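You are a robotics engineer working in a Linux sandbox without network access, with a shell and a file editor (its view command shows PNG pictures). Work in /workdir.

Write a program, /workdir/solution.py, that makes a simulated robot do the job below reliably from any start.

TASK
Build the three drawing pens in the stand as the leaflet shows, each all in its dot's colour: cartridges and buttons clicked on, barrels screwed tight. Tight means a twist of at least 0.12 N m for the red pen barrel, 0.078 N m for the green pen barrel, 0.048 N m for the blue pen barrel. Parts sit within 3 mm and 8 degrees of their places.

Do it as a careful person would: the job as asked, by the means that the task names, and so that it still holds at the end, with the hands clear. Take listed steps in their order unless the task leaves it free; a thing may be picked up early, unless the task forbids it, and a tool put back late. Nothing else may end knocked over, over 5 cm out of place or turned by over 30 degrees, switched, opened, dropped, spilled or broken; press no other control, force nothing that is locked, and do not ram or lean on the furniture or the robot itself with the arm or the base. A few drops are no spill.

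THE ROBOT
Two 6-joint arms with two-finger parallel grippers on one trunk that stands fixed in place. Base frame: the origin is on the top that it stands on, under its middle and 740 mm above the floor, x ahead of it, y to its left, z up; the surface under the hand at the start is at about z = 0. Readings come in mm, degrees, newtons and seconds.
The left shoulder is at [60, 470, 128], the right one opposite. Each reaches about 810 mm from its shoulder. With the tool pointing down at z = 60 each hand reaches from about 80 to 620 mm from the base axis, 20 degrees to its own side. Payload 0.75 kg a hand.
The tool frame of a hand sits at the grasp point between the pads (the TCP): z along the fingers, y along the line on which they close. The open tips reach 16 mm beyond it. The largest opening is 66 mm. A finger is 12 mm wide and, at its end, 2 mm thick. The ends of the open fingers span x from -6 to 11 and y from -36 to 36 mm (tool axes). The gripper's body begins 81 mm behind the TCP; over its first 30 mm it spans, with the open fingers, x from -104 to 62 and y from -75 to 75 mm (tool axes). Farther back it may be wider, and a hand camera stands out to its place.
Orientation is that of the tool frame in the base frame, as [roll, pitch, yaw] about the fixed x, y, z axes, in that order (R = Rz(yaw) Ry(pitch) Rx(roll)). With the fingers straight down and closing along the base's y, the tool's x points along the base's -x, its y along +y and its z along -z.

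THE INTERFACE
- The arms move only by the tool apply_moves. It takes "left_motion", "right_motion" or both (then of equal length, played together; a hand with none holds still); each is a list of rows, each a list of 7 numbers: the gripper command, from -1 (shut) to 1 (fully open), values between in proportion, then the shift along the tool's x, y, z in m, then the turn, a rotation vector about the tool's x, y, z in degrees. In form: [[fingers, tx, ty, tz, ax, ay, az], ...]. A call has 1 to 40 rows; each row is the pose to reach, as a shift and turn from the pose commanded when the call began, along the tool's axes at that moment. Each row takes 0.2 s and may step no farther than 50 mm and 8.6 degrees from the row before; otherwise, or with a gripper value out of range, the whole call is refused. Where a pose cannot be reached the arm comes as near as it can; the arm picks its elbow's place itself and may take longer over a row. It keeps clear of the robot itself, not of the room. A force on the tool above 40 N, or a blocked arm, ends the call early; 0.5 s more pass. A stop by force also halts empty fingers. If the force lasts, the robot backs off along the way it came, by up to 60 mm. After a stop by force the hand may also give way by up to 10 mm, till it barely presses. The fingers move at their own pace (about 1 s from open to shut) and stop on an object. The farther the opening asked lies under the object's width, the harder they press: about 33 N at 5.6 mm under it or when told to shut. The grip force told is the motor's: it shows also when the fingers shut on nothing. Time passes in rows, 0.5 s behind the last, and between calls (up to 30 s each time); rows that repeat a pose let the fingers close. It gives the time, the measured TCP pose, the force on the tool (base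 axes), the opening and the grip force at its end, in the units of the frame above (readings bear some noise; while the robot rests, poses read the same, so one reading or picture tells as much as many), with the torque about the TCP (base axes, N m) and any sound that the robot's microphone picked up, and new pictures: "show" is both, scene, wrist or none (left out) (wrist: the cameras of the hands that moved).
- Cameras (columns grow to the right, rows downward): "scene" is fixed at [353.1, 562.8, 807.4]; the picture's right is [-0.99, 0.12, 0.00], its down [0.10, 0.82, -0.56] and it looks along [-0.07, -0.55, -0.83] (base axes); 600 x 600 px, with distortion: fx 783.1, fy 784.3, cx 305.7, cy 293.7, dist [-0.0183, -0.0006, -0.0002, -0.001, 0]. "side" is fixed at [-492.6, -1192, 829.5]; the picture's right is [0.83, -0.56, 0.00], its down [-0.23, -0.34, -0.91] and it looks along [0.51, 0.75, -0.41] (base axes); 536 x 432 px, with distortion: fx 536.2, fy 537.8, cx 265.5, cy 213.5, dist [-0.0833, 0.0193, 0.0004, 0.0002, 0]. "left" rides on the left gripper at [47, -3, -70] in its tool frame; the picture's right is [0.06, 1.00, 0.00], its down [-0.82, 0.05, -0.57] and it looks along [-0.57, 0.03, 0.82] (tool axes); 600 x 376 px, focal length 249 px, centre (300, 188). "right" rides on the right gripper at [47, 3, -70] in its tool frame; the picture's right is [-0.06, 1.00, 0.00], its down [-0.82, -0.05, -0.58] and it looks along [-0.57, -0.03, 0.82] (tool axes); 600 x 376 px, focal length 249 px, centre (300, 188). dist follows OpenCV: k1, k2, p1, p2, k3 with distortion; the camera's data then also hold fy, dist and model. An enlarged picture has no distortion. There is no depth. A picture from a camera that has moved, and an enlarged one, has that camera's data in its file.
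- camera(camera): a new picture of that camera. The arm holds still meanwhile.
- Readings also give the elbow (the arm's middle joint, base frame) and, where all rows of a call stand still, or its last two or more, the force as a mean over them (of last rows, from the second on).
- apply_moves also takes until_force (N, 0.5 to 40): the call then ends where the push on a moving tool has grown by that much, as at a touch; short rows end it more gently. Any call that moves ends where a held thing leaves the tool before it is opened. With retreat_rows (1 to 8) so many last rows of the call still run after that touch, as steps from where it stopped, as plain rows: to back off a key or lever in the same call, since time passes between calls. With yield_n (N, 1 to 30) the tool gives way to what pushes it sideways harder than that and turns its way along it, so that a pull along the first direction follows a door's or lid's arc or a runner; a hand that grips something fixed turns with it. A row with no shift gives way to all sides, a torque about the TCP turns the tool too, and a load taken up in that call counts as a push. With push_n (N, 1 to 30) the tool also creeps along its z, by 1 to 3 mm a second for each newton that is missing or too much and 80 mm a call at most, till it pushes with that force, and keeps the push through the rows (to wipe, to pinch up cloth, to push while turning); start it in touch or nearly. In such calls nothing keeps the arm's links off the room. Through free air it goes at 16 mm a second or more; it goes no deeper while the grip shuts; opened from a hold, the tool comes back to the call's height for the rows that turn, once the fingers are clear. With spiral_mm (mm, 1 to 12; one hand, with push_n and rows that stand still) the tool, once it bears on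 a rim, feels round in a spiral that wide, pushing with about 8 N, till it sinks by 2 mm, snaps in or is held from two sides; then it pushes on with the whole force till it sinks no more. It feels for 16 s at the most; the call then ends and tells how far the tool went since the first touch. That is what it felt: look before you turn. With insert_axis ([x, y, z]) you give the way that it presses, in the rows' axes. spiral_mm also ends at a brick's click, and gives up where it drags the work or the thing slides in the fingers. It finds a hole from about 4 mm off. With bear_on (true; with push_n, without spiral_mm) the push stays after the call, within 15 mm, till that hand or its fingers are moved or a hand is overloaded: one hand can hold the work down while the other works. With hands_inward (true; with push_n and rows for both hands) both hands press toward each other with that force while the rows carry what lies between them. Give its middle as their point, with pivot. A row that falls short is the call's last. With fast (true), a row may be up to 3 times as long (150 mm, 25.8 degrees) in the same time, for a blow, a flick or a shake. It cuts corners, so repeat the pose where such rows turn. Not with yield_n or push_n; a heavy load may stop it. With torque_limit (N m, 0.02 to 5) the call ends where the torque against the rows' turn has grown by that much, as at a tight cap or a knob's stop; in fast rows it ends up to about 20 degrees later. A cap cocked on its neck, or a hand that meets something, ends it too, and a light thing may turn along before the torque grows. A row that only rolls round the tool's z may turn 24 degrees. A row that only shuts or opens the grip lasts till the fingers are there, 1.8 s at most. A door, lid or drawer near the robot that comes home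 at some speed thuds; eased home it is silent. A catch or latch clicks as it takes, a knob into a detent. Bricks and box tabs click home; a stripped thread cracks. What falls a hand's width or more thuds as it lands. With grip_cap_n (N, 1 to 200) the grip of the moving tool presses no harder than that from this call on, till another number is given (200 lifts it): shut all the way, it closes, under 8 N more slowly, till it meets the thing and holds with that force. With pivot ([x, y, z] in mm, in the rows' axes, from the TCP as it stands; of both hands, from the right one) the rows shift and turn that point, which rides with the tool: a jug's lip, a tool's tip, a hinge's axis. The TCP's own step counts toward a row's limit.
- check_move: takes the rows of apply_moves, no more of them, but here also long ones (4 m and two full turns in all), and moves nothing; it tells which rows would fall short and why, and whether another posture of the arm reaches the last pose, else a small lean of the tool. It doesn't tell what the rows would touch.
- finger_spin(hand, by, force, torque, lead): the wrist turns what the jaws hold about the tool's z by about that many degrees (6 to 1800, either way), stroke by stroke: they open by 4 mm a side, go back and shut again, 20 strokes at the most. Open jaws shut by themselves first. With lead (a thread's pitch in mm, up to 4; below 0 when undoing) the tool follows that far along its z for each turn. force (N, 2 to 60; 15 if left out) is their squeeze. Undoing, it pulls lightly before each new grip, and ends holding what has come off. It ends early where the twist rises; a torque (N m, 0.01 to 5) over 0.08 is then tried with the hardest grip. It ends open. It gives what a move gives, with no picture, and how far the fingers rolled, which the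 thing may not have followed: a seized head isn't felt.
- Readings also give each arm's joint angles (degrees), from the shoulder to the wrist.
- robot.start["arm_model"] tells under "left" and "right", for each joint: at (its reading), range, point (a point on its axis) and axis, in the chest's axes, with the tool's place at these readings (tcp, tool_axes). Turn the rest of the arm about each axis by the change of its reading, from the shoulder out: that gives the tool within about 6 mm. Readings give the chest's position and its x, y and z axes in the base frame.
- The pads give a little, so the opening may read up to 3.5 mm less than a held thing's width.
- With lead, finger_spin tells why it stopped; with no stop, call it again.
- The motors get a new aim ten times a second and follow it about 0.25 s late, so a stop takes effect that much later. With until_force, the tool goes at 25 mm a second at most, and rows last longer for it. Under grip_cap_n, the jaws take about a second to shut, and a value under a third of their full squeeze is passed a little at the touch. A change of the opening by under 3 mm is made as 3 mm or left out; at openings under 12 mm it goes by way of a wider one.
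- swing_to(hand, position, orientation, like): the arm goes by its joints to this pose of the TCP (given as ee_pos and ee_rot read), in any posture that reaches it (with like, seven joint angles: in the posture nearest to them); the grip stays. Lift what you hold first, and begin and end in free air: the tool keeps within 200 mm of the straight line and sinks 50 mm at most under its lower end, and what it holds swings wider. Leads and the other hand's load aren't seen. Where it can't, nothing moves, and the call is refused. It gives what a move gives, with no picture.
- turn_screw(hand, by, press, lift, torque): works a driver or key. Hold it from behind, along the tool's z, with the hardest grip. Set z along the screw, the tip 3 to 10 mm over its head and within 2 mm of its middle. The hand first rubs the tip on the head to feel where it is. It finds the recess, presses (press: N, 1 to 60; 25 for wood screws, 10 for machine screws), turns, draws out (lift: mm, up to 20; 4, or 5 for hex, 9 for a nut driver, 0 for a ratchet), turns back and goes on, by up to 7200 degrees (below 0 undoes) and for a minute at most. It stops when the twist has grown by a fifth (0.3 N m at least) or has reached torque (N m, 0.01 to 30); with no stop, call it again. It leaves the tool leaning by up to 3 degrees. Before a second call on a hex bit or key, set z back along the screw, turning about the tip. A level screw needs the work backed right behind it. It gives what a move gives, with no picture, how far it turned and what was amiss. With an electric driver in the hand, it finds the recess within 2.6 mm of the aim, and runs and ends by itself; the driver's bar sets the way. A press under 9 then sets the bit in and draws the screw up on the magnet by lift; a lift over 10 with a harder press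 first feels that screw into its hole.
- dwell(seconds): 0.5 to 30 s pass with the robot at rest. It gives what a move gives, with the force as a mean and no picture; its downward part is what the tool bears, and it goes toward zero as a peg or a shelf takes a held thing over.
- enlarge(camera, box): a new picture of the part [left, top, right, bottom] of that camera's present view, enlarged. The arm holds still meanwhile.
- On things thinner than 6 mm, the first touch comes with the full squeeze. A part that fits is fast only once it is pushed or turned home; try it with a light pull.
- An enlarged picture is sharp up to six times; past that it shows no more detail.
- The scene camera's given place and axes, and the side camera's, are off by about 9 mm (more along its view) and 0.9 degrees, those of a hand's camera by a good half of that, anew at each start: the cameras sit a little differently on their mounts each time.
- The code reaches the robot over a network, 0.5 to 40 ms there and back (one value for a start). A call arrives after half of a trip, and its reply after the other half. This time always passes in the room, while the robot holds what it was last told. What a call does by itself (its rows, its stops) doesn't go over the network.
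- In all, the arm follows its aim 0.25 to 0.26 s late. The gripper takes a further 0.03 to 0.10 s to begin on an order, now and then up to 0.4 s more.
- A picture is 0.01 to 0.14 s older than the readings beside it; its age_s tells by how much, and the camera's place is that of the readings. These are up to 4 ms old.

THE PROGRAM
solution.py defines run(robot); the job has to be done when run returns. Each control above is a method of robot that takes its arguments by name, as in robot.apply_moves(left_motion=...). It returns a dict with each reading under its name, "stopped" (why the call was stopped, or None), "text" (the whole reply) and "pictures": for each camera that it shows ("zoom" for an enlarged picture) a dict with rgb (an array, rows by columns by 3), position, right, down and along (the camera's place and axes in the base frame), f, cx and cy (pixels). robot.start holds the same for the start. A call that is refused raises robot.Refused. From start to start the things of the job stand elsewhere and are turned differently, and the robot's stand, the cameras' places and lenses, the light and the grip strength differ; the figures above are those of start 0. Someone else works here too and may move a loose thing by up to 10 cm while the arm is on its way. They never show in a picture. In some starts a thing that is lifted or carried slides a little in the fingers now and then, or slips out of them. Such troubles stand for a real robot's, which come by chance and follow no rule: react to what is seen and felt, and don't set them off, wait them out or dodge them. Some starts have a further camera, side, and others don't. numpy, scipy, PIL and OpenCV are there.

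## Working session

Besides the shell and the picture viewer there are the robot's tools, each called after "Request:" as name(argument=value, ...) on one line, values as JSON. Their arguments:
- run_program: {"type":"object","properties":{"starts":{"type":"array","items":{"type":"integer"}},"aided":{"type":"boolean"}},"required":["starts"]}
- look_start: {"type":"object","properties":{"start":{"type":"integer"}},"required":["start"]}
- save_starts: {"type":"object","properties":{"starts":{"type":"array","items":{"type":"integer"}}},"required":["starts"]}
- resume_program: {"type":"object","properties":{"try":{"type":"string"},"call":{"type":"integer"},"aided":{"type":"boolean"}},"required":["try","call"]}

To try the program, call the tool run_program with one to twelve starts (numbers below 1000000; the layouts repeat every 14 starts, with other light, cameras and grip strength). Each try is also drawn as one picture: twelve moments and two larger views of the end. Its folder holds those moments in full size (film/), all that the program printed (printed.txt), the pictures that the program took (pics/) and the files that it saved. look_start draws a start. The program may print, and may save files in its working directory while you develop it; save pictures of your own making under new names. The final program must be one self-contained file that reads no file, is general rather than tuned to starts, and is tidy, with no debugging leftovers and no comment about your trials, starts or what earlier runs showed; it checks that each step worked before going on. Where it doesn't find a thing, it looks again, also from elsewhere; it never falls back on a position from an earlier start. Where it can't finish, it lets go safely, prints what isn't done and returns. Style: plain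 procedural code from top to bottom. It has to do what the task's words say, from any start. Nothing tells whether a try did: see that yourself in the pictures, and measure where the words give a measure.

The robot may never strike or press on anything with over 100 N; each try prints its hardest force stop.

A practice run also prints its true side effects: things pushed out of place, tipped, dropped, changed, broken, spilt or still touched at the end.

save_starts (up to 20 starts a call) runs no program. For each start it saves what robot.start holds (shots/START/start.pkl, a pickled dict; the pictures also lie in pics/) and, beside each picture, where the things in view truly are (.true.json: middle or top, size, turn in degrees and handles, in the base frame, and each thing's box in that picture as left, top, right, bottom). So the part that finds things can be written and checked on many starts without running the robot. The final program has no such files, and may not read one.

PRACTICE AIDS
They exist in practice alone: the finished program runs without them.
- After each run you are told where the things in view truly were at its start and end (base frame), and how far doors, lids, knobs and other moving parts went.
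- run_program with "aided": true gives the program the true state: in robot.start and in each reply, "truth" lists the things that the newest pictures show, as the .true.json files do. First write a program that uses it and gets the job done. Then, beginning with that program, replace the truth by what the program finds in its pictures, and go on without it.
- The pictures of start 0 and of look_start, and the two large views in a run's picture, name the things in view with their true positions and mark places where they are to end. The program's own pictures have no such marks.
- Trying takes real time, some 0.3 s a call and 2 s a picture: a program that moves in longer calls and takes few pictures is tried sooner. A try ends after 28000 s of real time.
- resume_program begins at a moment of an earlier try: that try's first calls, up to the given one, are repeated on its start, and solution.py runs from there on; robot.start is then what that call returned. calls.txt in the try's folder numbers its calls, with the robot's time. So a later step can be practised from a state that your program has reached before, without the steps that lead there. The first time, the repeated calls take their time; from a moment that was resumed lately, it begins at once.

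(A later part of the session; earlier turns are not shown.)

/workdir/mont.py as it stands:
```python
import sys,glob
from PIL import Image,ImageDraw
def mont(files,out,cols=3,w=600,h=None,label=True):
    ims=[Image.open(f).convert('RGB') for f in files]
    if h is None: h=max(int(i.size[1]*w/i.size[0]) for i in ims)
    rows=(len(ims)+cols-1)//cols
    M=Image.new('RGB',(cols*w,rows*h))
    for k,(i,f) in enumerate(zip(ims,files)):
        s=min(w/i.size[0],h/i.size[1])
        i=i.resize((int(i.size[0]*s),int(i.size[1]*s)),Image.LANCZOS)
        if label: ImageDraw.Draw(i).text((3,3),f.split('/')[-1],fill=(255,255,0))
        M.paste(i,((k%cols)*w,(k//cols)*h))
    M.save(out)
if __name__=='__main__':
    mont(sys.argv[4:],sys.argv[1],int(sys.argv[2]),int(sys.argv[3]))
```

View /workdir/v/a.png

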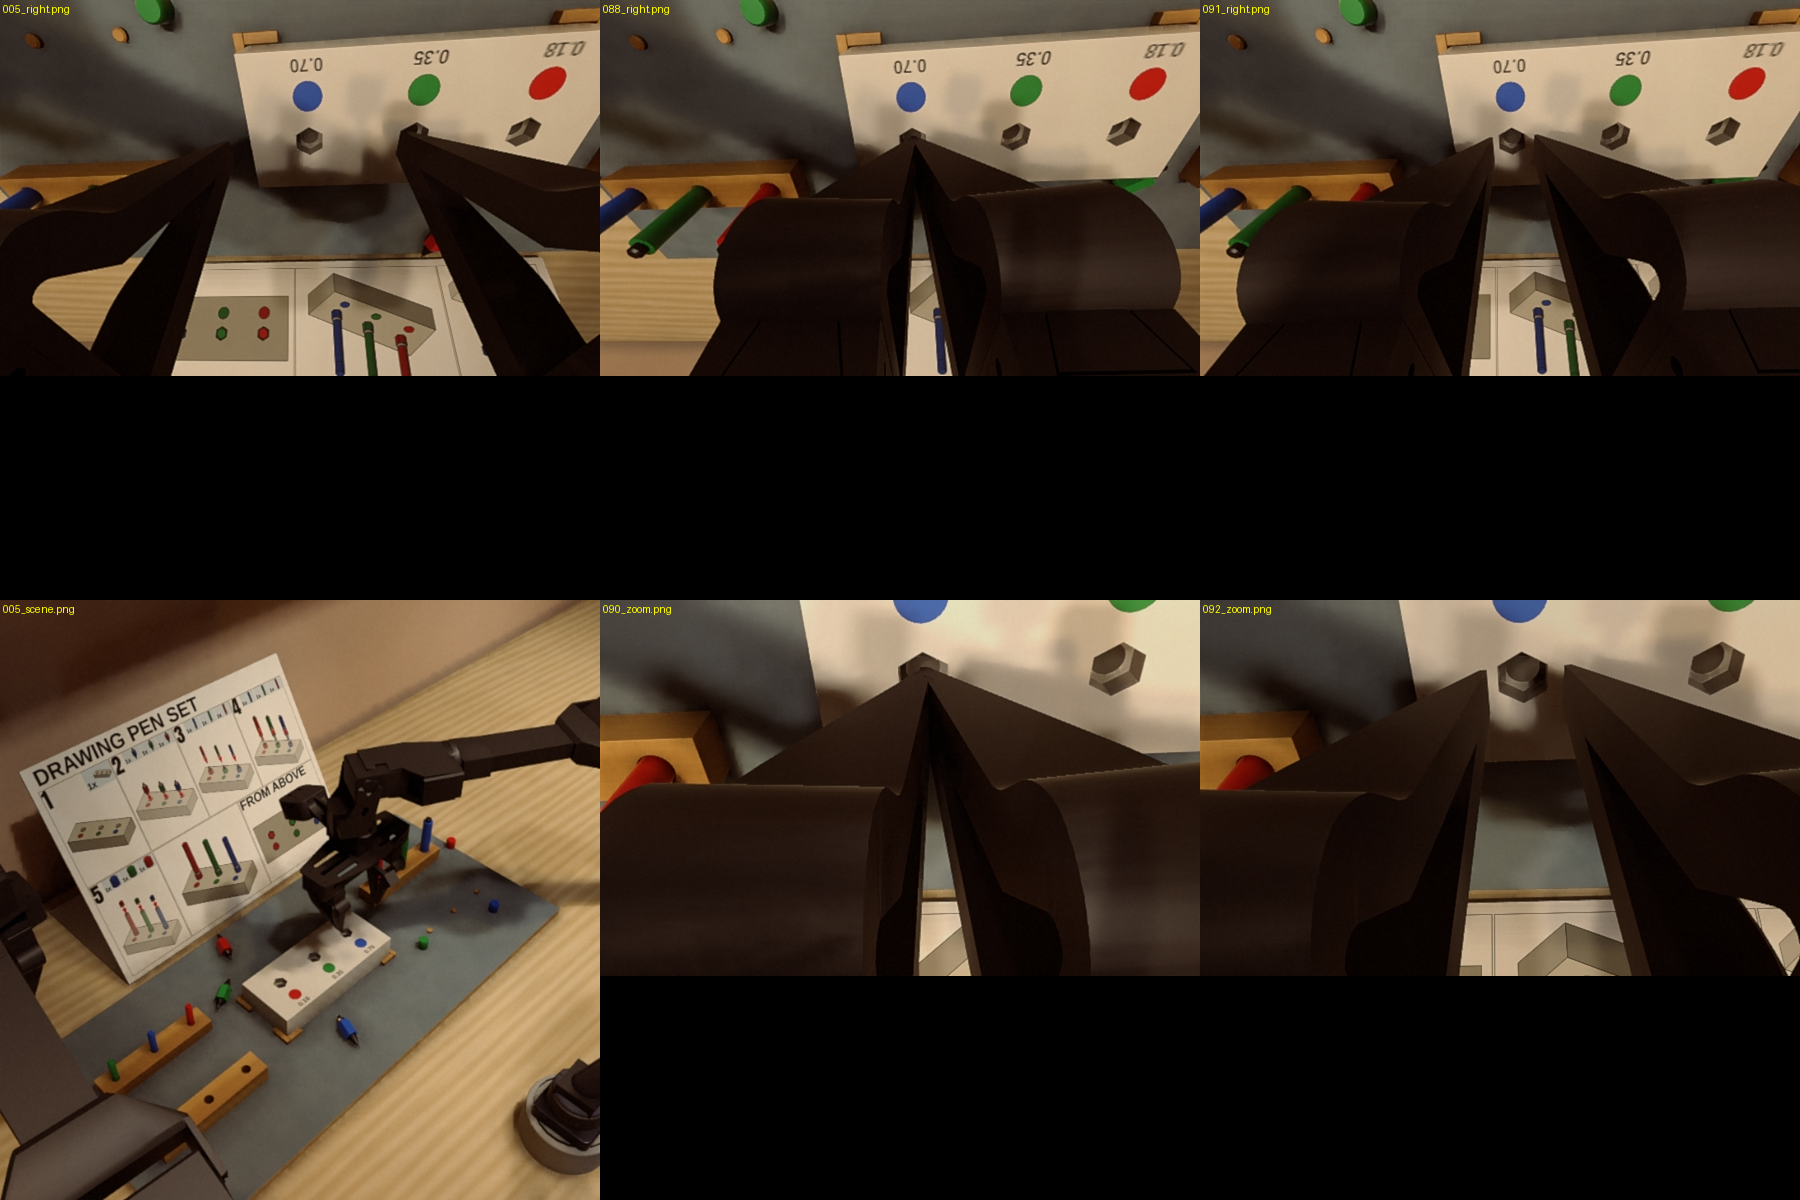

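```bash
cd /workdir; cat > kin.py <<'EOF'
import numpy as np
from scipy.spatial.transform import Rotation as Rot
np.set_printoptions(precision=2,suppress=True,linewidth=200)
IDX=[0,1,3,4,5,6]
def rot(v): return Rot.from_rotvec(v,degrees=True).as_matrix()
def rvec(R): return Rot.from_matrix(R).as_rotvec(degrees=True)
class Arm:
    def __init__(s,start,h):
        m=start['arm_model'][h]; c=np.array(start['chest position'])
        s.at=np.array(m['at'])[IDX]; s.pt=np.array(m['point'])[IDX]+c; s.ax=np.array(m['axis'])[IDX]
        s.ax/=np.linalg.norm(s.ax,axis=1)[:,None]
        s.tcp=np.array(m['tcp'])+c; s.R=Rot.from_matrix(np.array(m['tool_axes']).T).as_matrix()
    def fk(s,q,jac=False):
        R=np.eye(3);t=np.zeros(3);A=[];P=[]
        for i in range(6):
            A.append(R@s.ax[i]);P.append(R@s.pt[i]+t)
            Ri=rot(s.ax[i]*(q[i]-s.at[i])); t=t+R@(s.pt[i]-Ri@s.pt[i]); R=R@Ri
        p=R@s.tcp+t
        if not jac: return p,R@s.R
        J=np.array([np.r_[np.cross(a,p-o)*np.pi/180,a] for a,o in zip(A,P)]).T
        return p,R@s.R,J
    def ik(s,p,R,q):
        q=np.array(q,float)
        for i in range(30):
            p0,R0,J=s.fk(q,True); e=np.r_[p-p0,rvec(R@R0.T)]
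            if np.abs(e).max()<1e-4: break
            d=np.linalg.solve(J,e); q+=d/max(1,np.abs(d).max()/15)
        return q
def pose(r,h): return np.array(r[h+'_ee_pos']),Rot.from_euler('xyz',r[h+'_ee_rot'],degrees=True).as_matrix()
def joints(r,h): return np.array(r[h+'_joint angles'])[IDX]
EOF
cat > t1.py <<'EOF'
from kin import *
import pickle
st=pickle.load(open('shots/9/start.pkl','rb')); A=Arm(st,'right')
log=pickle.load(open('runs/003_start9/log.pkl','rb'))
cmds=[]
for ax in range(3):
    for sg in (1,-1):
        for i in range(8):
            d=np.zeros(6); d[ax]=sg; cmds.append(d)
for ax in range(3):
    for sg in (1,-1):
        for i in range(4):
            d=np.zeros(6); d[3+ax]=sg; cmds.append(d)
cmds+=[np.zeros(6)]*2
for r in log[:4]:
    p,R=pose(r,'right'); a,B=A.fk(joints(r,'right')); print(p-a,rvec(R@B.T),joints(r,'right'))
pc,Rc=pose(log[3],'right'); pc=pc+[0,0,0]
for k,(r,c) in enumerate(zip(log[4:],cmds)):
    p,R=pose(log[3+k],'right')
    pc=pc+Rc@R.T@c[:3]; Rc=Rc@rot(R.T@c[3:])
    qm=A.ik(*pose(r,'right'),joints(r,'right')); qc=A.ik(pc,Rc,qm)
    J=A.fk(qm,True)[2]
    tau=J[:3].T@np.array(r['right_force'])*180/np.pi/1000+J[3:].T@np.array(r['right_moment'])
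    if k%2==0 or k>60: print(c.astype(int),qm,qc-qm,tau)
EOF
python3 t1.py
```

```text
[-0.14  0.15 -0.33] [0.   0.05 0.05] [ 0.1 -3.8 99.1  0.  85.5 -0.1]
[-0.03 -0.15 -0.25] [ 0.    0.05 -0.05] [  0.1 -14.9 106.7   0.   88.8  -0.2]
[-0.1   0.41  0.15] [-0.   -0.01 -0.  ] [ 58.3  49.   13.2  -0.1 118.8  57.8]
[0.46 0.18 0.1 ] [ 0.01 -0.08 -0.04] [58.4 39.6 52.7 -0.1 90.  58.1]
[1 0 0 0 0 0] [58.46 39.55 52.85 -0.16 89.85 58.21] [-0.16  0.26 -0.55 -0.01  0.28 -0.16] [ 0.1  -0.97 -4.29 -0.   -3.57 -0.01]
[1 0 0 0 0 0] [58.45 39.5  52.88 -0.14 89.64 58.19] [-0.33  0.61 -1.12 -0.03  0.74 -0.33] [ 0.4   1.   -0.2   0.14 -0.85  0.02]
[1 0 0 0 0 0] [58.23 39.5  52.53 -0.1  89.91 57.97] [-0.29  0.92 -1.32 -0.09  0.7  -0.29] [0.16 2.59 2.88 0.05 1.24 0.01]
[1 0 0 0 0 0] [58.03 39.49 52.26 -0.13 90.06 57.78] [-0.27  1.24 -1.61 -0.05  0.81 -0.28] [ 0.13  2.11  2.99  0.01  1.62 -0.01]
[-1  0  0  0  0  0] [57.97 39.58 51.79 -0.11 90.21 57.72] [-0.21  1.16 -1.14 -0.07  0.65 -0.22] [ 0.38 -1.24 -3.04  0.13 -2.2  -0.03]
[-1  0  0  0  0  0] [57.97 39.51 51.96 -0.11 90.11 57.72] [-0.03  0.9  -0.75 -0.07  0.51 -0.04] [-0.19 -1.75 -3.9  -0.08 -2.83  0.05]
[-1  0  0  0  0  0] [57.99 39.42 53.49 -0.18 89.33 57.73] [ 0.13  0.69 -1.73  0.01  1.04  0.13] [-0.04 -1.14 -5.05 -0.04 -4.17 -0.03]
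[-1  0  0  0  0  0] [58.2  39.23 54.01 -0.09 89.06 57.94] [ 0.1   0.58 -1.71 -0.08  1.08  0.1 ] [-0.4  -0.62 -5.11 -0.17 -4.49 -0.02]
[0 1 0 0 0 0] [58.39 39.04 54.25 -0.08 89.01 58.13] [ 0.05  0.86 -2.11 -0.08  1.2   0.06] [-0.79  2.21  0.53 -0.34 -0.86 -0.02]
[0 1 0 0 0 0] [58.45 39.06 53.23 -0.09 89.65 58.2 ] [ 0.11  1.33 -1.98 -0.07  0.96  0.1 ] [-0.26  2.18  2.66 -0.14  1.25 -0.03]
[0 1 0 0 0 0] [58.56 39.04 52.11 -0.11 90.07 58.31] [ 0.11  1.86 -1.77 -0.04  0.94  0.1 ] [ 0.11  2.15  4.44  0.02  3.08 -0.02]
[0 1 0 0 0 0] [58.72 39.39 51.12 -0.14 90.57 58.47] [ 0.06  2.02 -1.69 -0.01  0.84  0.05] [-0.08  2.    4.78 -0.06  3.53 -0.03]
[ 0 -1  0  0  0  0] [58.73 39.63 50.76 -0.09 90.62 58.48] [ 0.05  1.78 -1.33 -0.06  0.8   0.03] [-0.22  0.41  1.87 -0.06  1.64 -0.01]
[ 0 -1  0  0  0  0] [58.78 39.69 51.37 -0.12 90.38 58.53] [-0.11  1.2  -1.02 -0.03  0.62 -0.12] [-0.3  -1.66 -3.37 -0.11 -2.31  0.01]
[ 0 -1  0  0  0  0] [58.77 39.59 52.76 -0.13 89.68 58.51] [-0.21  0.81 -1.51 -0.03  0.92 -0.21] [ 0.66 -1.36 -4.87  0.23 -3.89 -0.  ]
[ 0 -1  0  0  0  0] [58.71 39.63 52.93 -0.15 89.69 58.45] [-0.26  0.27 -0.79 -0.01  0.52 -0.26] [ 0.06 -1.04 -5.03  0.01 -4.25  0.04]
[0 0 1 0 0 0] [58.56 39.54 53.21 -0.07 89.55 58.3 ] [-0.17  0.11 -0.81 -0.09  0.65 -0.17] [ 0.07 -0.29 -4.32 -0.   -4.09  0.03]
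[0 0 1 0 0 0] [58.57 39.46 53.26 -0.09 89.8  58.3 ] [-0.18  0.17 -1.21 -0.07  0.77 -0.17] [-0.14  1.18 -1.63 -0.01 -2.44  0.03]
[0 0 1 0 0 0] [58.6  39.38 53.17 -0.14 90.07 58.34] [-0.21  0.24 -1.47 -0.02  0.87 -0.2 ] [-0.07  2.62  0.9  -0.06 -0.75  0.04]
[0 0 1 0 0 0] [58.58 39.43 52.57 -0.09 90.52 58.32] [-0.19  0.17 -1.23 -0.07  0.79 -0.19] [ 0.37  1.83 -0.14  0.11 -1.32  0.01]
[ 0  0 -1  0  0  0] [58.57 39.31 52.58 -0.09 90.64 58.3 ] [-0.18  0.29 -1.24 -0.07  0.67 -0.17] [ 0.6   1.66 -0.55  0.23 -1.53  0.03]
[ 0  0 -1  0  0  0] [58.56 39.31 52.47 -0.07 90.52 58.3 ] [-0.17  0.3  -0.78 -0.09  0.42 -0.17] [ 0.23 -0.69 -3.84  0.05 -3.28  0.01]
[ 0  0 -1  0  0  0] [58.54 39.22 53.08 -0.11 89.87 58.28] [-0.15  0.41 -1.02 -0.06  0.7  -0.15] [-0.17 -1.13 -4.82 -0.06 -3.96  0.03]
[ 0  0 -1  0  0  0] [58.55 39.1  53.6  -0.1  89.47 58.29] [-0.16  0.55 -1.19 -0.06  0.73 -0.16] [ 0.2  -0.8  -4.95  0.09 -4.28  0.03]
[0 0 0 1 0 0] [58.46 38.36 55.25  0.14 87.76 58.2 ] [-0.27  0.46 -1.21  0.21  0.77 -0.29] [-0.05 -1.17 -5.29 -0.1  -4.32  0.02]
[0 0 0 1 0 0] [58.01 36.73 58.21  1.45 84.54 57.64] [-0.21  0.51 -1.36 -0.03  1.07 -0.23] [ 0.37 -0.71 -5.16  0.15 -4.3   0.04]
[ 0  0  0 -1  0  0] [57.78 36.04 59.31  1.64 84.04 57.38] [ 0.02  1.2  -2.45 -0.23  1.58  0.02] [ 0.09  2.71  2.01  0.07  0.29 -0.01]
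[ 0  0  0 -1  0  0] [58.05 36.57 56.54  0.57 87.01 57.78] [ 0.14  2.26 -2.5  -0.22  1.52  0.13] [-0.01  1.9   4.6   0.08  3.21 -0.03]
[0 0 0 0 1 0] [58.17 37.69 54.47  0.41 89.15 57.91] [-0.09  2.49 -2.82  0.26  1.79 -0.1 ] [ 0.34  1.81  4.72  0.02  3.43 -0.01]
[0 0 0 0 1 0] [57.55 39.18 51.64  2.2  91.77 57.4 ] [-0.1   2.1  -1.89  0.13  1.07 -0.17] [-0.15  1.43  4.4  -0.22  3.46  0.06]
[ 0  0  0  0 -1  0] [57.29 39.65 50.96  2.52 92.2  57.14] [ 0.17  1.63 -1.21 -0.2   0.63  0.08] [-0.08 -0.41  0.01  0.06  0.28 -0.02]
[ 0  0  0  0 -1  0] [57.69 39.6  52.3   1.65 90.8  57.5 ] [ 0.07  1.12 -1.59 -0.15  1.08  0.01] [-0.17 -1.85 -4.33  0.07 -3.15 -0.04]
[ 0  0  0  0 -1  0] [57.86 39.58 53.25  0.86 89.84 57.66] [ 0.22  0.6  -1.59 -0.18  1.1   0.16] [-0.42 -0.9  -5.1  -0.03 -4.4   0.01]
[ 0  0  0  0 -1  0] [58.09 39.08 54.06  0.24 89.01 57.82] [ 0.3   0.57 -1.48 -0.4   1.    0.34] [-0.09 -1.09 -5.16  0.02 -4.3  -0.04]
[0 0 0 0 0 1] [58.34 38.81 54.54 -0.17 88.67 57.39] [ 0.07  0.84 -1.96 -0.03  1.34 -0.22] [-0.15 -0.96 -5.27  0.08 -4.43  0.08]
[0 0 0 0 0 1] [58.34 38.82 54.49 -0.14 88.98 56.49] [ 0.08  0.83 -1.9  -0.09  1.02 -0.3 ] [-0.14  2.02  0.82 -0.06 -0.49 -0.01]
[0 0 0 0 0 1] [58.34 38.8  54.49 -0.12 88.92 55.58] [ 0.1   0.85 -1.9  -0.15  1.08 -0.38] [ 0.32  0.94 -1.66  0.22 -2.04  0.04]
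[0 0 0 0 0 1] [58.36 38.82 54.42 -0.17 88.97 54.5 ] [ 0.09  0.83 -1.82 -0.15  1.03 -0.29] [-0.26  0.75 -1.89 -0.01 -2.08  0.04]
[ 0  0  0  0  0 -1] [58.33 38.8  54.39 -0.17 88.88 54.97] [ 0.11  0.85 -1.8  -0.1   1.12  0.23] [-0.27  2.03  0.27 -0.1  -0.99  0.  ]
[ 0  0  0  0  0 -1] [58.33 38.68 54.24 -0.14 89.16 55.97] [ 0.09  0.96 -1.65 -0.1   0.85  0.21] [-0.17  2.96  2.46 -0.13  0.59 -0.02]
[ 0  0  0  0  0 -1] [58.37 38.7  54.15 -0.19 89.17 56.91] [ 0.04  0.95 -1.56 -0.02  0.84  0.26] [-0.17  1.68  1.82 -0.1   0.79  0.  ]
[ 0  0  0  0  0 -1] [58.36 38.72 54.05 -0.15 89.25 57.81] [ 0.03  0.93 -1.47 -0.01  0.77  0.35] [-0.1   2.41  2.61 -0.1   1.08 -0.05]
[0 0 0 0 0 0] [58.4  38.68 54.04 -0.22 89.26 58.25] [-0.01  0.98 -1.46  0.06  0.76 -0.09] [0.17 1.6  1.31 0.04 0.41 0.  ]
[0 0 0 0 0 0] [58.38 38.65 54.06 -0.17 89.18 58.23] [ 0.01  1.   -1.48  0.01  0.84 -0.08] [-0.3  -0.47 -2.74 -0.14 -2.26 -0.02]
```

```bash
cd /workdir; mkdir -p exp; cat > exp/calib.py <<'EOF'
import pickle,time,itertools
def proj(P,pos,Rc):
    c=(np.atleast_2d(P)-pos)@Rc
    return np.c_[300+249.3*c[:,0]/c[:,2],188+249.3*c[:,1]/c[:,2]],c[:,2]
def run(robot):
    rng=np.random.default_rng(int(robot.start['left_ee_pos'][0]*10))
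    S={'r':robot.start}; log=[]
    A={h:Arm(robot.start,h) for h in ('left','right')}
    qc={h:A[h].ik(*pose(robot.start,h),joints(robot.start,h)) for h in A}
    q0={h:qc[h].copy() for h in A}
    sx=[t for t in robot.start['truth'] if t['name']=='red pen barrel' or t['name']=='red ink cartridge'][0]
    C=np.array([sx['centre'][0]-50,sx['centre'][1]+(170 if 'barrel' in sx['name'] else -170),48.])
    def go(h,q,g=1,**k):
        p0,R0=A[h].fk(qc[h]); n=1
        while True:
            T=[A[h].fk(qc[h]+(q-qc[h])*(i+1)/n) for i in range(n)]
            ok=all(np.linalg.norm(a[0]-b[0])<40 and np.linalg.norm(rvec(a[1].T@b[1]))<8 for a,b in zip([(p0,R0)]+T,T))
            if ok: break
            n+=1
        if n>40:
            go(h,(q+qc[h])/2,g); return go(h,q,g,**k)
        rows=[[g,*(R0.T@(p-p0)/1000),*rvec(R0.T@R)] for p,R in T]
        r=robot.apply_moves(**{h+'_motion':rows},**k)
        S['r']=r
        log.append(dict(h=h,qc=q.copy(),dq=q-qc[h],rows=rows,r=r))
        qc[h]=q.copy()
        if r['stopped']: print('stopped',r['stopped'])
        return r
    box=np.array(list(itertools.product([-104,62],[-75,75],[-81,-130]))+[[0,36,16],[0,-36,16]])
    park={'left':np.array([0,-10,95,0,95,0.]),'right':np.array([0,-10,95,0,95,0.])}
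    go('right',park['right']); go('left',park['left'])
    t0=time.time()
    for h in A:
        pic=robot.start['pictures'][h]; p,R=pose(robot.start,h)
        cp=R.T@(pic['position']-p); cR=R.T@np.c_[pic['right'],pic['down'],pic['along']]
        sh=A[h].pt[1]
        def clear(q,zmin=100):
            p,R=A[h].fk(q); B=p+box@R.T
            return B[:,2].min()>zmin and not ((B[:,0]>C[0]+150)&(B[:,2]<290)&(np.abs(B[:,1])<330)).any()
        n=0;tries=0
        while n<14:
            tries+=1
            p=C+[rng.uniform(-100,60),rng.uniform(-120,120),rng.uniform(70,170)]
            az=np.degrees(np.arctan2(*(p-sh)[1::-1]))
            R=rot([0,0,az+rng.uniform(-40,40)])@rot([0,-rng.uniform(0,50),0])@np.diag([-1.,1,-1])@rot([0,0,rng.uniform(-170,170)])
            uv,z=proj(C+np.array([[-15,-55,0],[-15,55,0],[10,55,0],[10,-55,0]]),p+R@cp,R@cR)
            if z.min()<50 or uv[:,1].max()>135 or uv[:,1].min()<20 or uv[:,0].min()<30 or uv[:,0].max()>570: continue
            seed=np.array([abs(az),15,70,0,80,0.])
            p1,R1=A[h].fk(seed); seed[5]+=rvec(R1.T@R)[2]*np.sign(A[h].ax[5]@A[h].R[:,2])
            q=A[h].ik(p,R,seed)
            if np.abs(A[h].fk(q)[0]-p).max()>.1 or not(30<q[2]<150 and -40<q[1]<60 and abs(q[3])<70 and 20<q[4]<120 and abs(q[5])<165): continue
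            if not all(clear(qc[h]+(q-qc[h])*s) for s in np.linspace(0,1,25)[1:]): continue
            d=np.sign(q-qc[h])*np.array([2,2.5,2.5,2,2,2])
            if not clear(q+d,85): continue
            go(h,q,show='wrist'); go(h,q+d); go(h,q,show='wrist'); n+=1
        print(h,tries)
        go(h,np.r_[qc[h][0],park[h][1:]]); go(h,park[h])
        for g in (-1,-0.5,0):
            go(h,park[h],g=g); r=robot.enlarge(camera=h,box=[220,90,380,190]); log.append(dict(h=h,zoom=r['pictures']['zoom'],opening=S['r'][h+'_opening']))
    print(time.time()-t0)
    pickle.dump(dict(start=robot.start,log=log,C=C,q0=q0),open('log.pkl','wb'))
EOF
cat kin.py exp/calib.py > solution.py
```

```text
(no output)
```

Request:
run_program(starts=[9,1,8,11], aided=true)

```text
start 9: the program ran to its end; ended at 170 s after 102 calls; force stops 0; side effects: none; picture: runs/004_start9/film.png
truly, at the start (base frame, mm): red nib unit middle [472.0, 93.0, 20.0], turned -20.0 degrees; green nib unit middle [410.0, 145.0, 20.0], turned -59.0 degrees; blue nib unit middle [256.0, 78.0, 20.0], turned 162.0 degrees; red ink cartridge middle [395.0, 210.0, 40.0], turned -90.0 degrees; red pen barrel middle [395.0, -130.0, 55.0], turned -90.0 degrees; red end button middle [385.0, -296.0, 20.0], turned 77.0 degrees; green ink cartridge middle [395.0, 320.0, 40.0], turned -90.0 degrees; green pen barrel middle [395.0, -185.0, 55.0], turned -90.0 degrees; green end button middle [284.0, -101.0, 20.0], turned 83.0 degrees; blue ink cartridge middle [395.0, 265.0, 40.0], turned -90.0 degrees; blue pen barrel middle [395.0, -240.0, 55.0], turned -90.0 degrees; blue end button middle [257.0, -228.0, 20.0], turned 161.0 degrees
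truly, at the end (base frame, mm): red nib unit middle [472.0, 93.0, 20.0], turned -20.0 degrees; green nib unit middle [410.0, 145.0, 20.0], turned -59.0 degrees; blue nib unit middle [256.0, 78.0, 20.0], turned 162.0 degrees; red ink cartridge middle [395.0, 210.0, 40.0], turned -90.0 degrees; red pen barrel middle [395.0, -130.0, 55.0], turned -90.0 degrees; red end button middle [385.0, -296.0, 20.0], turned 77.0 degrees; green ink cartridge middle [395.0, 320.0, 40.0], turned -90.0 degrees; green pen barrel middle [395.0, -185.0, 55.0], turned -90.0 degrees; green end button middle [284.0, -101.0, 20.0], turned 83.0 degrees; blue ink cartridge middle [395.0, 265.0, 40.0], turned -90.0 degrees; blue pen barrel middle [395.0, -240.0, 55.0], turned -90.0 degrees; blue end button middle [257.0, -228.0, 20.0], turned 161.0 degrees
left 199
right 666
176.31757402420044

start 1: the program ran to its end; ended at 155 s after 102 calls; force stops 0; side effects: none; picture: runs/004_start1/film.png
truly, at the start (base frame, mm): red nib unit middle [389.0, 254.0, 20.0], turned -163.0 degrees; green nib unit middle [424.0, 36.0, 20.0], turned -122.0 degrees; blue nib unit middle [337.0, 396.0, 8.0], turned -124.0 degrees; red ink cartridge middle [345.0, 210.0, 40.0], turned -90.0 degrees; red pen barrel middle [345.0, -130.0, 55.0], turned -90.0 degrees; red end button middle [387.0, -243.0, 20.0], turned 93.0 degrees; green ink cartridge middle [345.0, 320.0, 40.0], turned -90.0 degrees; green pen barrel middle [345.0, -185.0, 55.0], turned -90.0 degrees; green end button middle [366.0, -34.0, 20.0], turned 45.0 degrees; blue ink cartridge middle [345.0, 265.0, 40.0], turned -90.0 degrees; blue pen barrel middle [345.0, -240.0, 55.0], turned -90.0 degrees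; blue end button middle [205.0, -112.0, 20.0], turned 12.0 degrees
truly, at the end (base frame, mm): red nib unit middle [389.0, 254.0, 20.0], turned -163.0 degrees; green nib unit middle [424.0, 36.0, 20.0], turned -122.0 degrees; blue nib unit middle [337.0, 396.0, 8.0], turned -124.0 degrees; red ink cartridge middle [345.0, 210.0, 40.0], turned -90.0 degrees; red pen barrel middle [345.0, -130.0, 55.0], turned -90.0 degrees; red end button middle [387.0, -243.0, 20.0], turned 93.0 degrees; green ink cartridge middle [345.0, 320.0, 40.0], turned -90.0 degrees; green pen barrel middle [345.0, -185.0, 55.0], turned -90.0 degrees; green end button middle [366.0, -34.0, 20.0], turned 45.0 degrees; blue ink cartridge middle [345.0, 265.0, 40.0], turned -90.0 degrees; blue pen barrel middle [345.0, -240.0, 55.0], turned -90.0 degrees; blue end button middle [205.0, -112.0, 20.0], turned 12.0 degrees
left 388
right 381
162.19267392158508

start 8: the program ran to its end; ended at 158 s after 102 calls; force stops 0; side effects: none; picture: runs/004_start8/film.png
truly, at the start (base frame, mm): red nib unit middle [277.0, 109.0, 20.0], turned -87.0 degrees; green nib unit middle [461.0, 297.0, 20.0], turned -40.0 degrees; blue nib unit middle [196.0, 372.0, 20.0], turned -17.0 degrees; red ink cartridge middle [395.0, 260.0, 40.0], turned -90.0 degrees; red pen barrel middle [395.0, -80.0, 55.0], turned -90.0 degrees; red end button middle [209.0, -150.0, 20.0], turned 63.0 degrees; green ink cartridge middle [395.0, 370.0, 40.0], turned -90.0 degrees; green pen barrel middle [395.0, -135.0, 55.0], turned -90.0 degrees; green end button middle [493.0, 122.0, 20.0], turned 89.0 degrees; blue ink cartridge middle [395.0, 315.0, 40.0], turned -90.0 degrees;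 blue pen barrel middle [395.0, -190.0, 55.0], turned -90.0 degrees; blue end button middle [365.0, -264.0, 7.0], turned 179.0 degrees
truly, at the end (base frame, mm): red nib unit middle [277.0, 109.0, 20.0], turned -87.0 degrees; green nib unit middle [461.0, 297.0, 20.0], turned -40.0 degrees; blue nib unit middle [196.0, 372.0, 20.0], turned -17.0 degrees; red ink cartridge middle [395.0, 260.0, 40.0], turned -90.0 degrees; red pen barrel middle [395.0, -80.0, 55.0], turned -90.0 degrees; red end button middle [209.0, -150.0, 20.0], turned 63.0 degrees; green ink cartridge middle [395.0, 370.0, 40.0], turned -90.0 degrees; green pen barrel middle [395.0, -135.0, 55.0], turned -90.0 degrees; green end button middle [493.0, 122.0, 20.0], turned 89.0 degrees; blue ink cartridge middle [395.0, 315.0, 40.0], turned -90.0 degrees; blue pen barrel middle [395.0, -190.0, 55.0], turned -90.0 degrees; blue end button middle [365.0, -264.0, 7.0], turned 179.0 degrees; pen stand middle [345.0, 90.0, 30.0], turned -90.0 degrees; pen parts board middle [345.0, 90.0, 19.0], turned -90.0 degrees
left 326
right 418
167.6537606716156

start 11: the program ran to its end; ended at 154 s after 102 calls; force stops 0; side effects: none; picture: runs/004_start11/film.png
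truly, at the start (base frame, mm): red nib unit middle [456.0, 100.0, 20.0], turned 168.0 degrees; green nib unit middle [351.0, -111.0, 20.0], turned 131.0 degrees; blue nib unit middle [458.0, 297.0, 20.0], turned -135.0 degrees; red ink cartridge middle [395.0, 210.0, 40.0], turned -90.0 degrees; red pen barrel middle [395.0, -130.0, 55.0], turned -90.0 degrees; red end button middle [228.0, -287.0, 20.0], turned 13.0 degrees; green ink cartridge middle [395.0, 320.0, 40.0], turned -90.0 degrees; green pen barrel middle [395.0, -185.0, 55.0], turned -90.0 degrees; green end button middle [277.0, -95.0, 20.0], turned -147.0 degrees; blue ink cartridge middle [395.0, 265.0, 40.0], turned -90.0 degrees; blue pen barrel middle [395.0, -240.0, 55.0], turned -90.0 degrees; blue end button middle [426.0, -276.0, 20.0], turned -73.0 degrees; pen stand middle [345.0, 40.0, 30.0], turned -90.0 degrees; pen parts board middle [345.0, 40.0, 19.0], turned -90.0 degrees; drawing pen set leaflet middle [610.0, 40.0, 133.0], turned -90.0 degrees
truly, at the end (base frame, mm): red nib unit middle [456.0, 100.0, 20.0], turned 168.0 degrees; green nib unit middle [351.0, -111.0, 20.0], turned 131.0 degrees; blue nib unit middle [458.0, 297.0, 20.0], turned -135.0 degrees; red ink cartridge middle [395.0, 210.0, 40.0], turned -90.0 degrees; red pen barrel middle [395.0, -130.0, 55.0], turned -90.0 degrees; red end button middle [228.0, -287.0, 20.0], turned 13.0 degrees; green ink cartridge middle [395.0, 320.0, 40.0], turned -90.0 degrees; green pen barrel middle [395.0, -185.0, 55.0], turned -90.0 degrees; green end button middle [277.0, -95.0, 20.0], turned -147.0 degrees; blue ink cartridge middle [395.0, 265.0, 40.0], turned -90.0 degrees; blue pen barrel middle [395.0, -240.0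, 55.0], turned -90.0 degrees; blue end button middle [426.0, -276.0, 20.0], turned -73.0 degrees
left 273
right 282
163.6046657562256
```

```bash
cd /workdir; ls runs
```

```text
002_start9
003_start9
004_start1
004_start11
004_start8
004_start9
```

```bash
cd /workdir; cat > t2.py <<'EOF'
from kin import *
import pickle
for s in (9,1,8,11):
    D=pickle.load(open(f'runs/004_start{s}/log.pkl','rb'))
    for h in ('left','right'):
        A=Arm(D['start'],h); L=[l for l in D['log'] if l['h']==h and 'qc' in l]
        W=[];M=[]
        for a,b in zip(L,L[1:]):
            if np.allclose(np.abs(b['dq']),[2,2.5,2.5,2,2,2]) and 'pictures' in b['r'] and b['r']['pictures']:
                qa=A.ik(*pose(a['r'],h),joints(a['r'],h)); qb=A.ik(*pose(b['r'],h),joints(b['r'],h))
                ea=a['qc']-qa; eb=b['qc']-qb
                W.append((eb-ea)/2*np.sign(b['dq'])); M.append((ea+eb)/2)
                if s==9 and h=='right': print(qb.round(0),W[-1],M[-1])
        print(s,h,'width',np.mean(W,0),np.std(W,0),'mid',np.mean(M,0),np.std(M,0))
EOF
python3 t2.py; F=($(ls runs/004_start9/pics/*_left.png)); G=($(ls runs/004_start1/pics/*_right.png)); python3 mont.py v/a.png 3 600 ${F[1]} ${F[5]} ${F[9]} ${G[1]} ${G[5]} ${G[9]} $(ls runs/004_start1/pics/*zoom.png | head -3)
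```

```text
9 left width [0.03 0.78 0.49 0.24 0.31 0.17] [0.11 0.18 0.12 0.12 0.11 0.15] mid [-0.12 -0.6  -0.2   0.7  -0.12 -0.18] [0.14 0.37 0.59 0.11 0.38 0.18]
[  53.   11.  103.   38.   29. -133.] [ 0.13  0.91  0.27 -0.18  0.19 -0.18] [ 0.02 -0.52 -0.4   1.06  0.09 -0.16]
[ 77.  27.  78. -31.  56.  54.] [0.09 1.08 0.79 0.27 0.56 0.28] [-0.11 -1.03 -0.52  1.06 -0.16 -0.54]
[ 42.   9. 100.  37.  44. -69.] [0.17 0.72 0.63 0.27 0.28 0.46] [-0.13 -0.54 -0.35  0.97  0.37 -0.14]
[  63.   26.   67.    1.   66. -122.] [-0.01  1.04  0.71  0.17  0.41  0.21] [-0.04 -0.93 -0.42  0.95 -0.01  0.01]
[55. 20. 83. -2. 64. 49.] [-0.1   0.75  0.46  0.41  0.21  0.28] [-0.05 -0.59 -0.24  0.9  -0.26 -0.31]
[68. 20. 75. -2. 54. 54.] [-0.04  0.71  0.57  0.12  0.11  0.13] [-0.07 -0.89 -0.74  0.88  0.18  0.02]
[  55.   32.   53.    1.   94. -135.] [0.07 0.89 0.49 0.32 0.33 0.2 ] [-0.19 -0.72 -0.4   0.91  0.03  0.05]
[ 73.   5. 108. -36.  41. -84.] [0.08 0.71 0.52 0.27 0.28 0.17] [-0.01 -0.73 -0.17  0.75 -0.15 -0.11]
[54. 29. 65. 13. 73. 60.] [-0.15  1.01  0.71 -0.01  0.37  0.47] [-0.03 -0.97 -0.17  0.83  0.03 -0.09]
[ 66.  18.  73. -10.  72. -88.] [-0.02  0.74  0.29  0.11 -0.02  0.3 ] [-0.22 -1.08  0.11  0.81 -0.31  0.02]
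[50. 22. 79. 20. 59. 28.] [-0.23  0.73  0.3   0.01  0.11  0.55] [-0.18 -0.56 -0.32  1.09 -0.12 -0.43]
[  60.   42.   47.    0.   87. -137.] [0.04 0.92 0.52 0.31 0.26 0.17] [-0.22 -1.24  0.12  0.98 -0.22 -0.13]
[ 47.  14. 100.  41.  43. -72.] [-0.01  0.72  0.36  0.01  0.11  0.66] [-0.3  -0.63 -0.11  1.12  0.33 -0.62]
[  64.   -4.  108.   -9.   42. -105.] [ 0.03  0.57  0.45 -0.09  0.31  0.42] [-0.27 -0.42 -0.58  1.22 -0.01 -0.42]
9 right width [0.   0.82 0.51 0.14 0.25 0.29] [0.11 0.15 0.16 0.17 0.14 0.2 ] mid [-0.13 -0.77 -0.3   0.97 -0.01 -0.2 ] [0.1  0.24 0.24 0.13 0.2  0.21]
1 left width [0.08 0.72 0.51 0.19 0.24 0.21] [0.11 0.19 0.1  0.11 0.1  0.13] mid [-0.22 -0.63 -0.26  0.92  0.06 -0.33] [0.11 0.29 0.25 0.12 0.2  0.18]
1 right width [0.   0.75 0.5  0.18 0.26 0.17] [0.09 0.13 0.14 0.13 0.15 0.19] mid [-0.2  -0.72 -0.42  1.04 -0.12 -0.39] [0.15 0.19 0.28 0.18 0.21 0.26]
8 left width [0.07 0.72 0.52 0.22 0.32 0.19] [0.09 0.16 0.23 0.09 0.18 0.1 ] mid [-0.11 -0.57 -0.22  0.62 -0.04 -0.29] [0.09 0.26 0.24 0.3  0.17 0.3 ]
8 right width [0.   0.83 0.46 0.25 0.22 0.15] [0.07 0.08 0.16 0.08 0.13 0.14] mid [-0.21 -0.84 -0.19  1.02 -0.19 -0.3 ] [0.12 0.28 0.4  0.19 0.23 0.24]
11 left width [0.02 0.79 0.57 0.22 0.33 0.13] [0.09 0.12 0.1  0.1  0.09 0.14] mid [-0.12 -0.62 -0.09  0.73 -0.15 -0.32] [0.05 0.27 0.28 0.19 0.2  0.28]
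11 right width [0.03 0.77 0.53 0.2  0.24 0.15] [0.09 0.1  0.12 0.15 0.12 0.15] mid [ 0.01 -0.13 -0.21 -0.08  0.03  0.01] [0.08 0.2  0.26 0.37 0.15 0.38]
```

View /workdir/v/a.png

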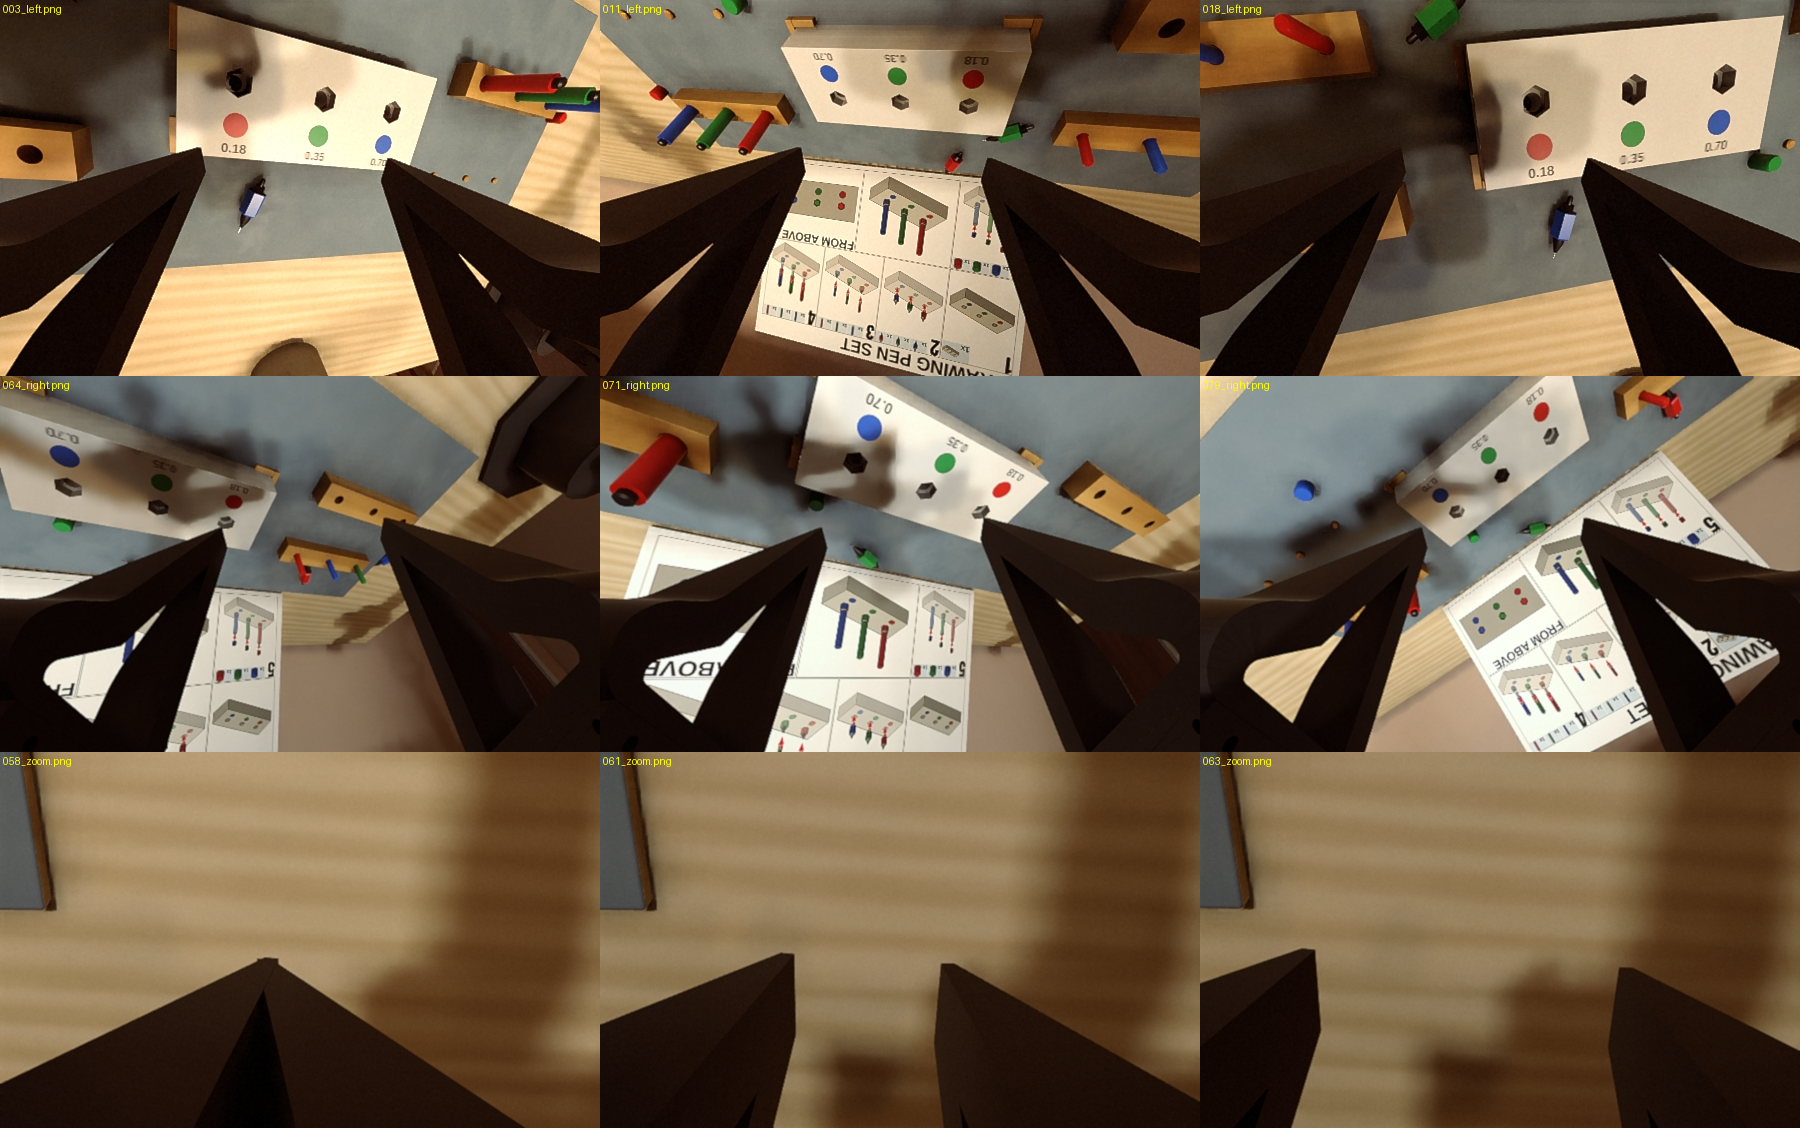

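```bash
cd /workdir; cat > vis0.py <<'EOF'
from kin import *
import cv2, pickle, json
from scipy.optimize import least_squares
def cam_of(pic):
    return np.array(pic['position'],float), Rot.from_matrix(np.c_[pic['right'],pic['down'],pic['along']]).as_matrix()
def project(pic,cam,P):
    c=(np.asarray(P,float)-cam[0])@cam[1]
    return np.stack([pic['cx']+pic['f']*c[...,0]/c[...,2],pic['cy']+pic['f']*c[...,1]/c[...,2]],-1)
def loadpic(fn):
    p=json.load(open(fn[:-4]+'.json')); p['rgb']=cv2.imread(fn)[:,:,::-1].copy(); return p
EOF
cat > t3.py <<'EOF'
from vis0 import *
# rectify scene zooms to the stand top
out=[]
for n in (9,10,11):
    p=loadpic(f'runs/002_start9/pics/{n:03d}_zoom.png'); cam=cam_of(p)
    X,Y=np.meshgrid(np.arange(280,410,0.125),np.arange(-80,160,0.125),indexing='ij')
    uv=project(p,cam,np.stack([X,Y,X*0+48],-1)).astype(np.float32)
    out.append(cv2.remap(p['rgb'],uv[...,0]-.5,uv[...,1]-.5,cv2.INTER_CUBIC))
im=out[0].copy()
for o in out[1:]: im[o.sum(2)>30]=o[o.sum(2)>30]
for x in range(280,410,10): cv2.line(im,(0,(x-280)*8),(20,(x-280)*8),(255,255,0))
cv2.imwrite('v/a.png',im[:,:,::-1])
EOF
python3 t3.py
```

```text
(no output)
```

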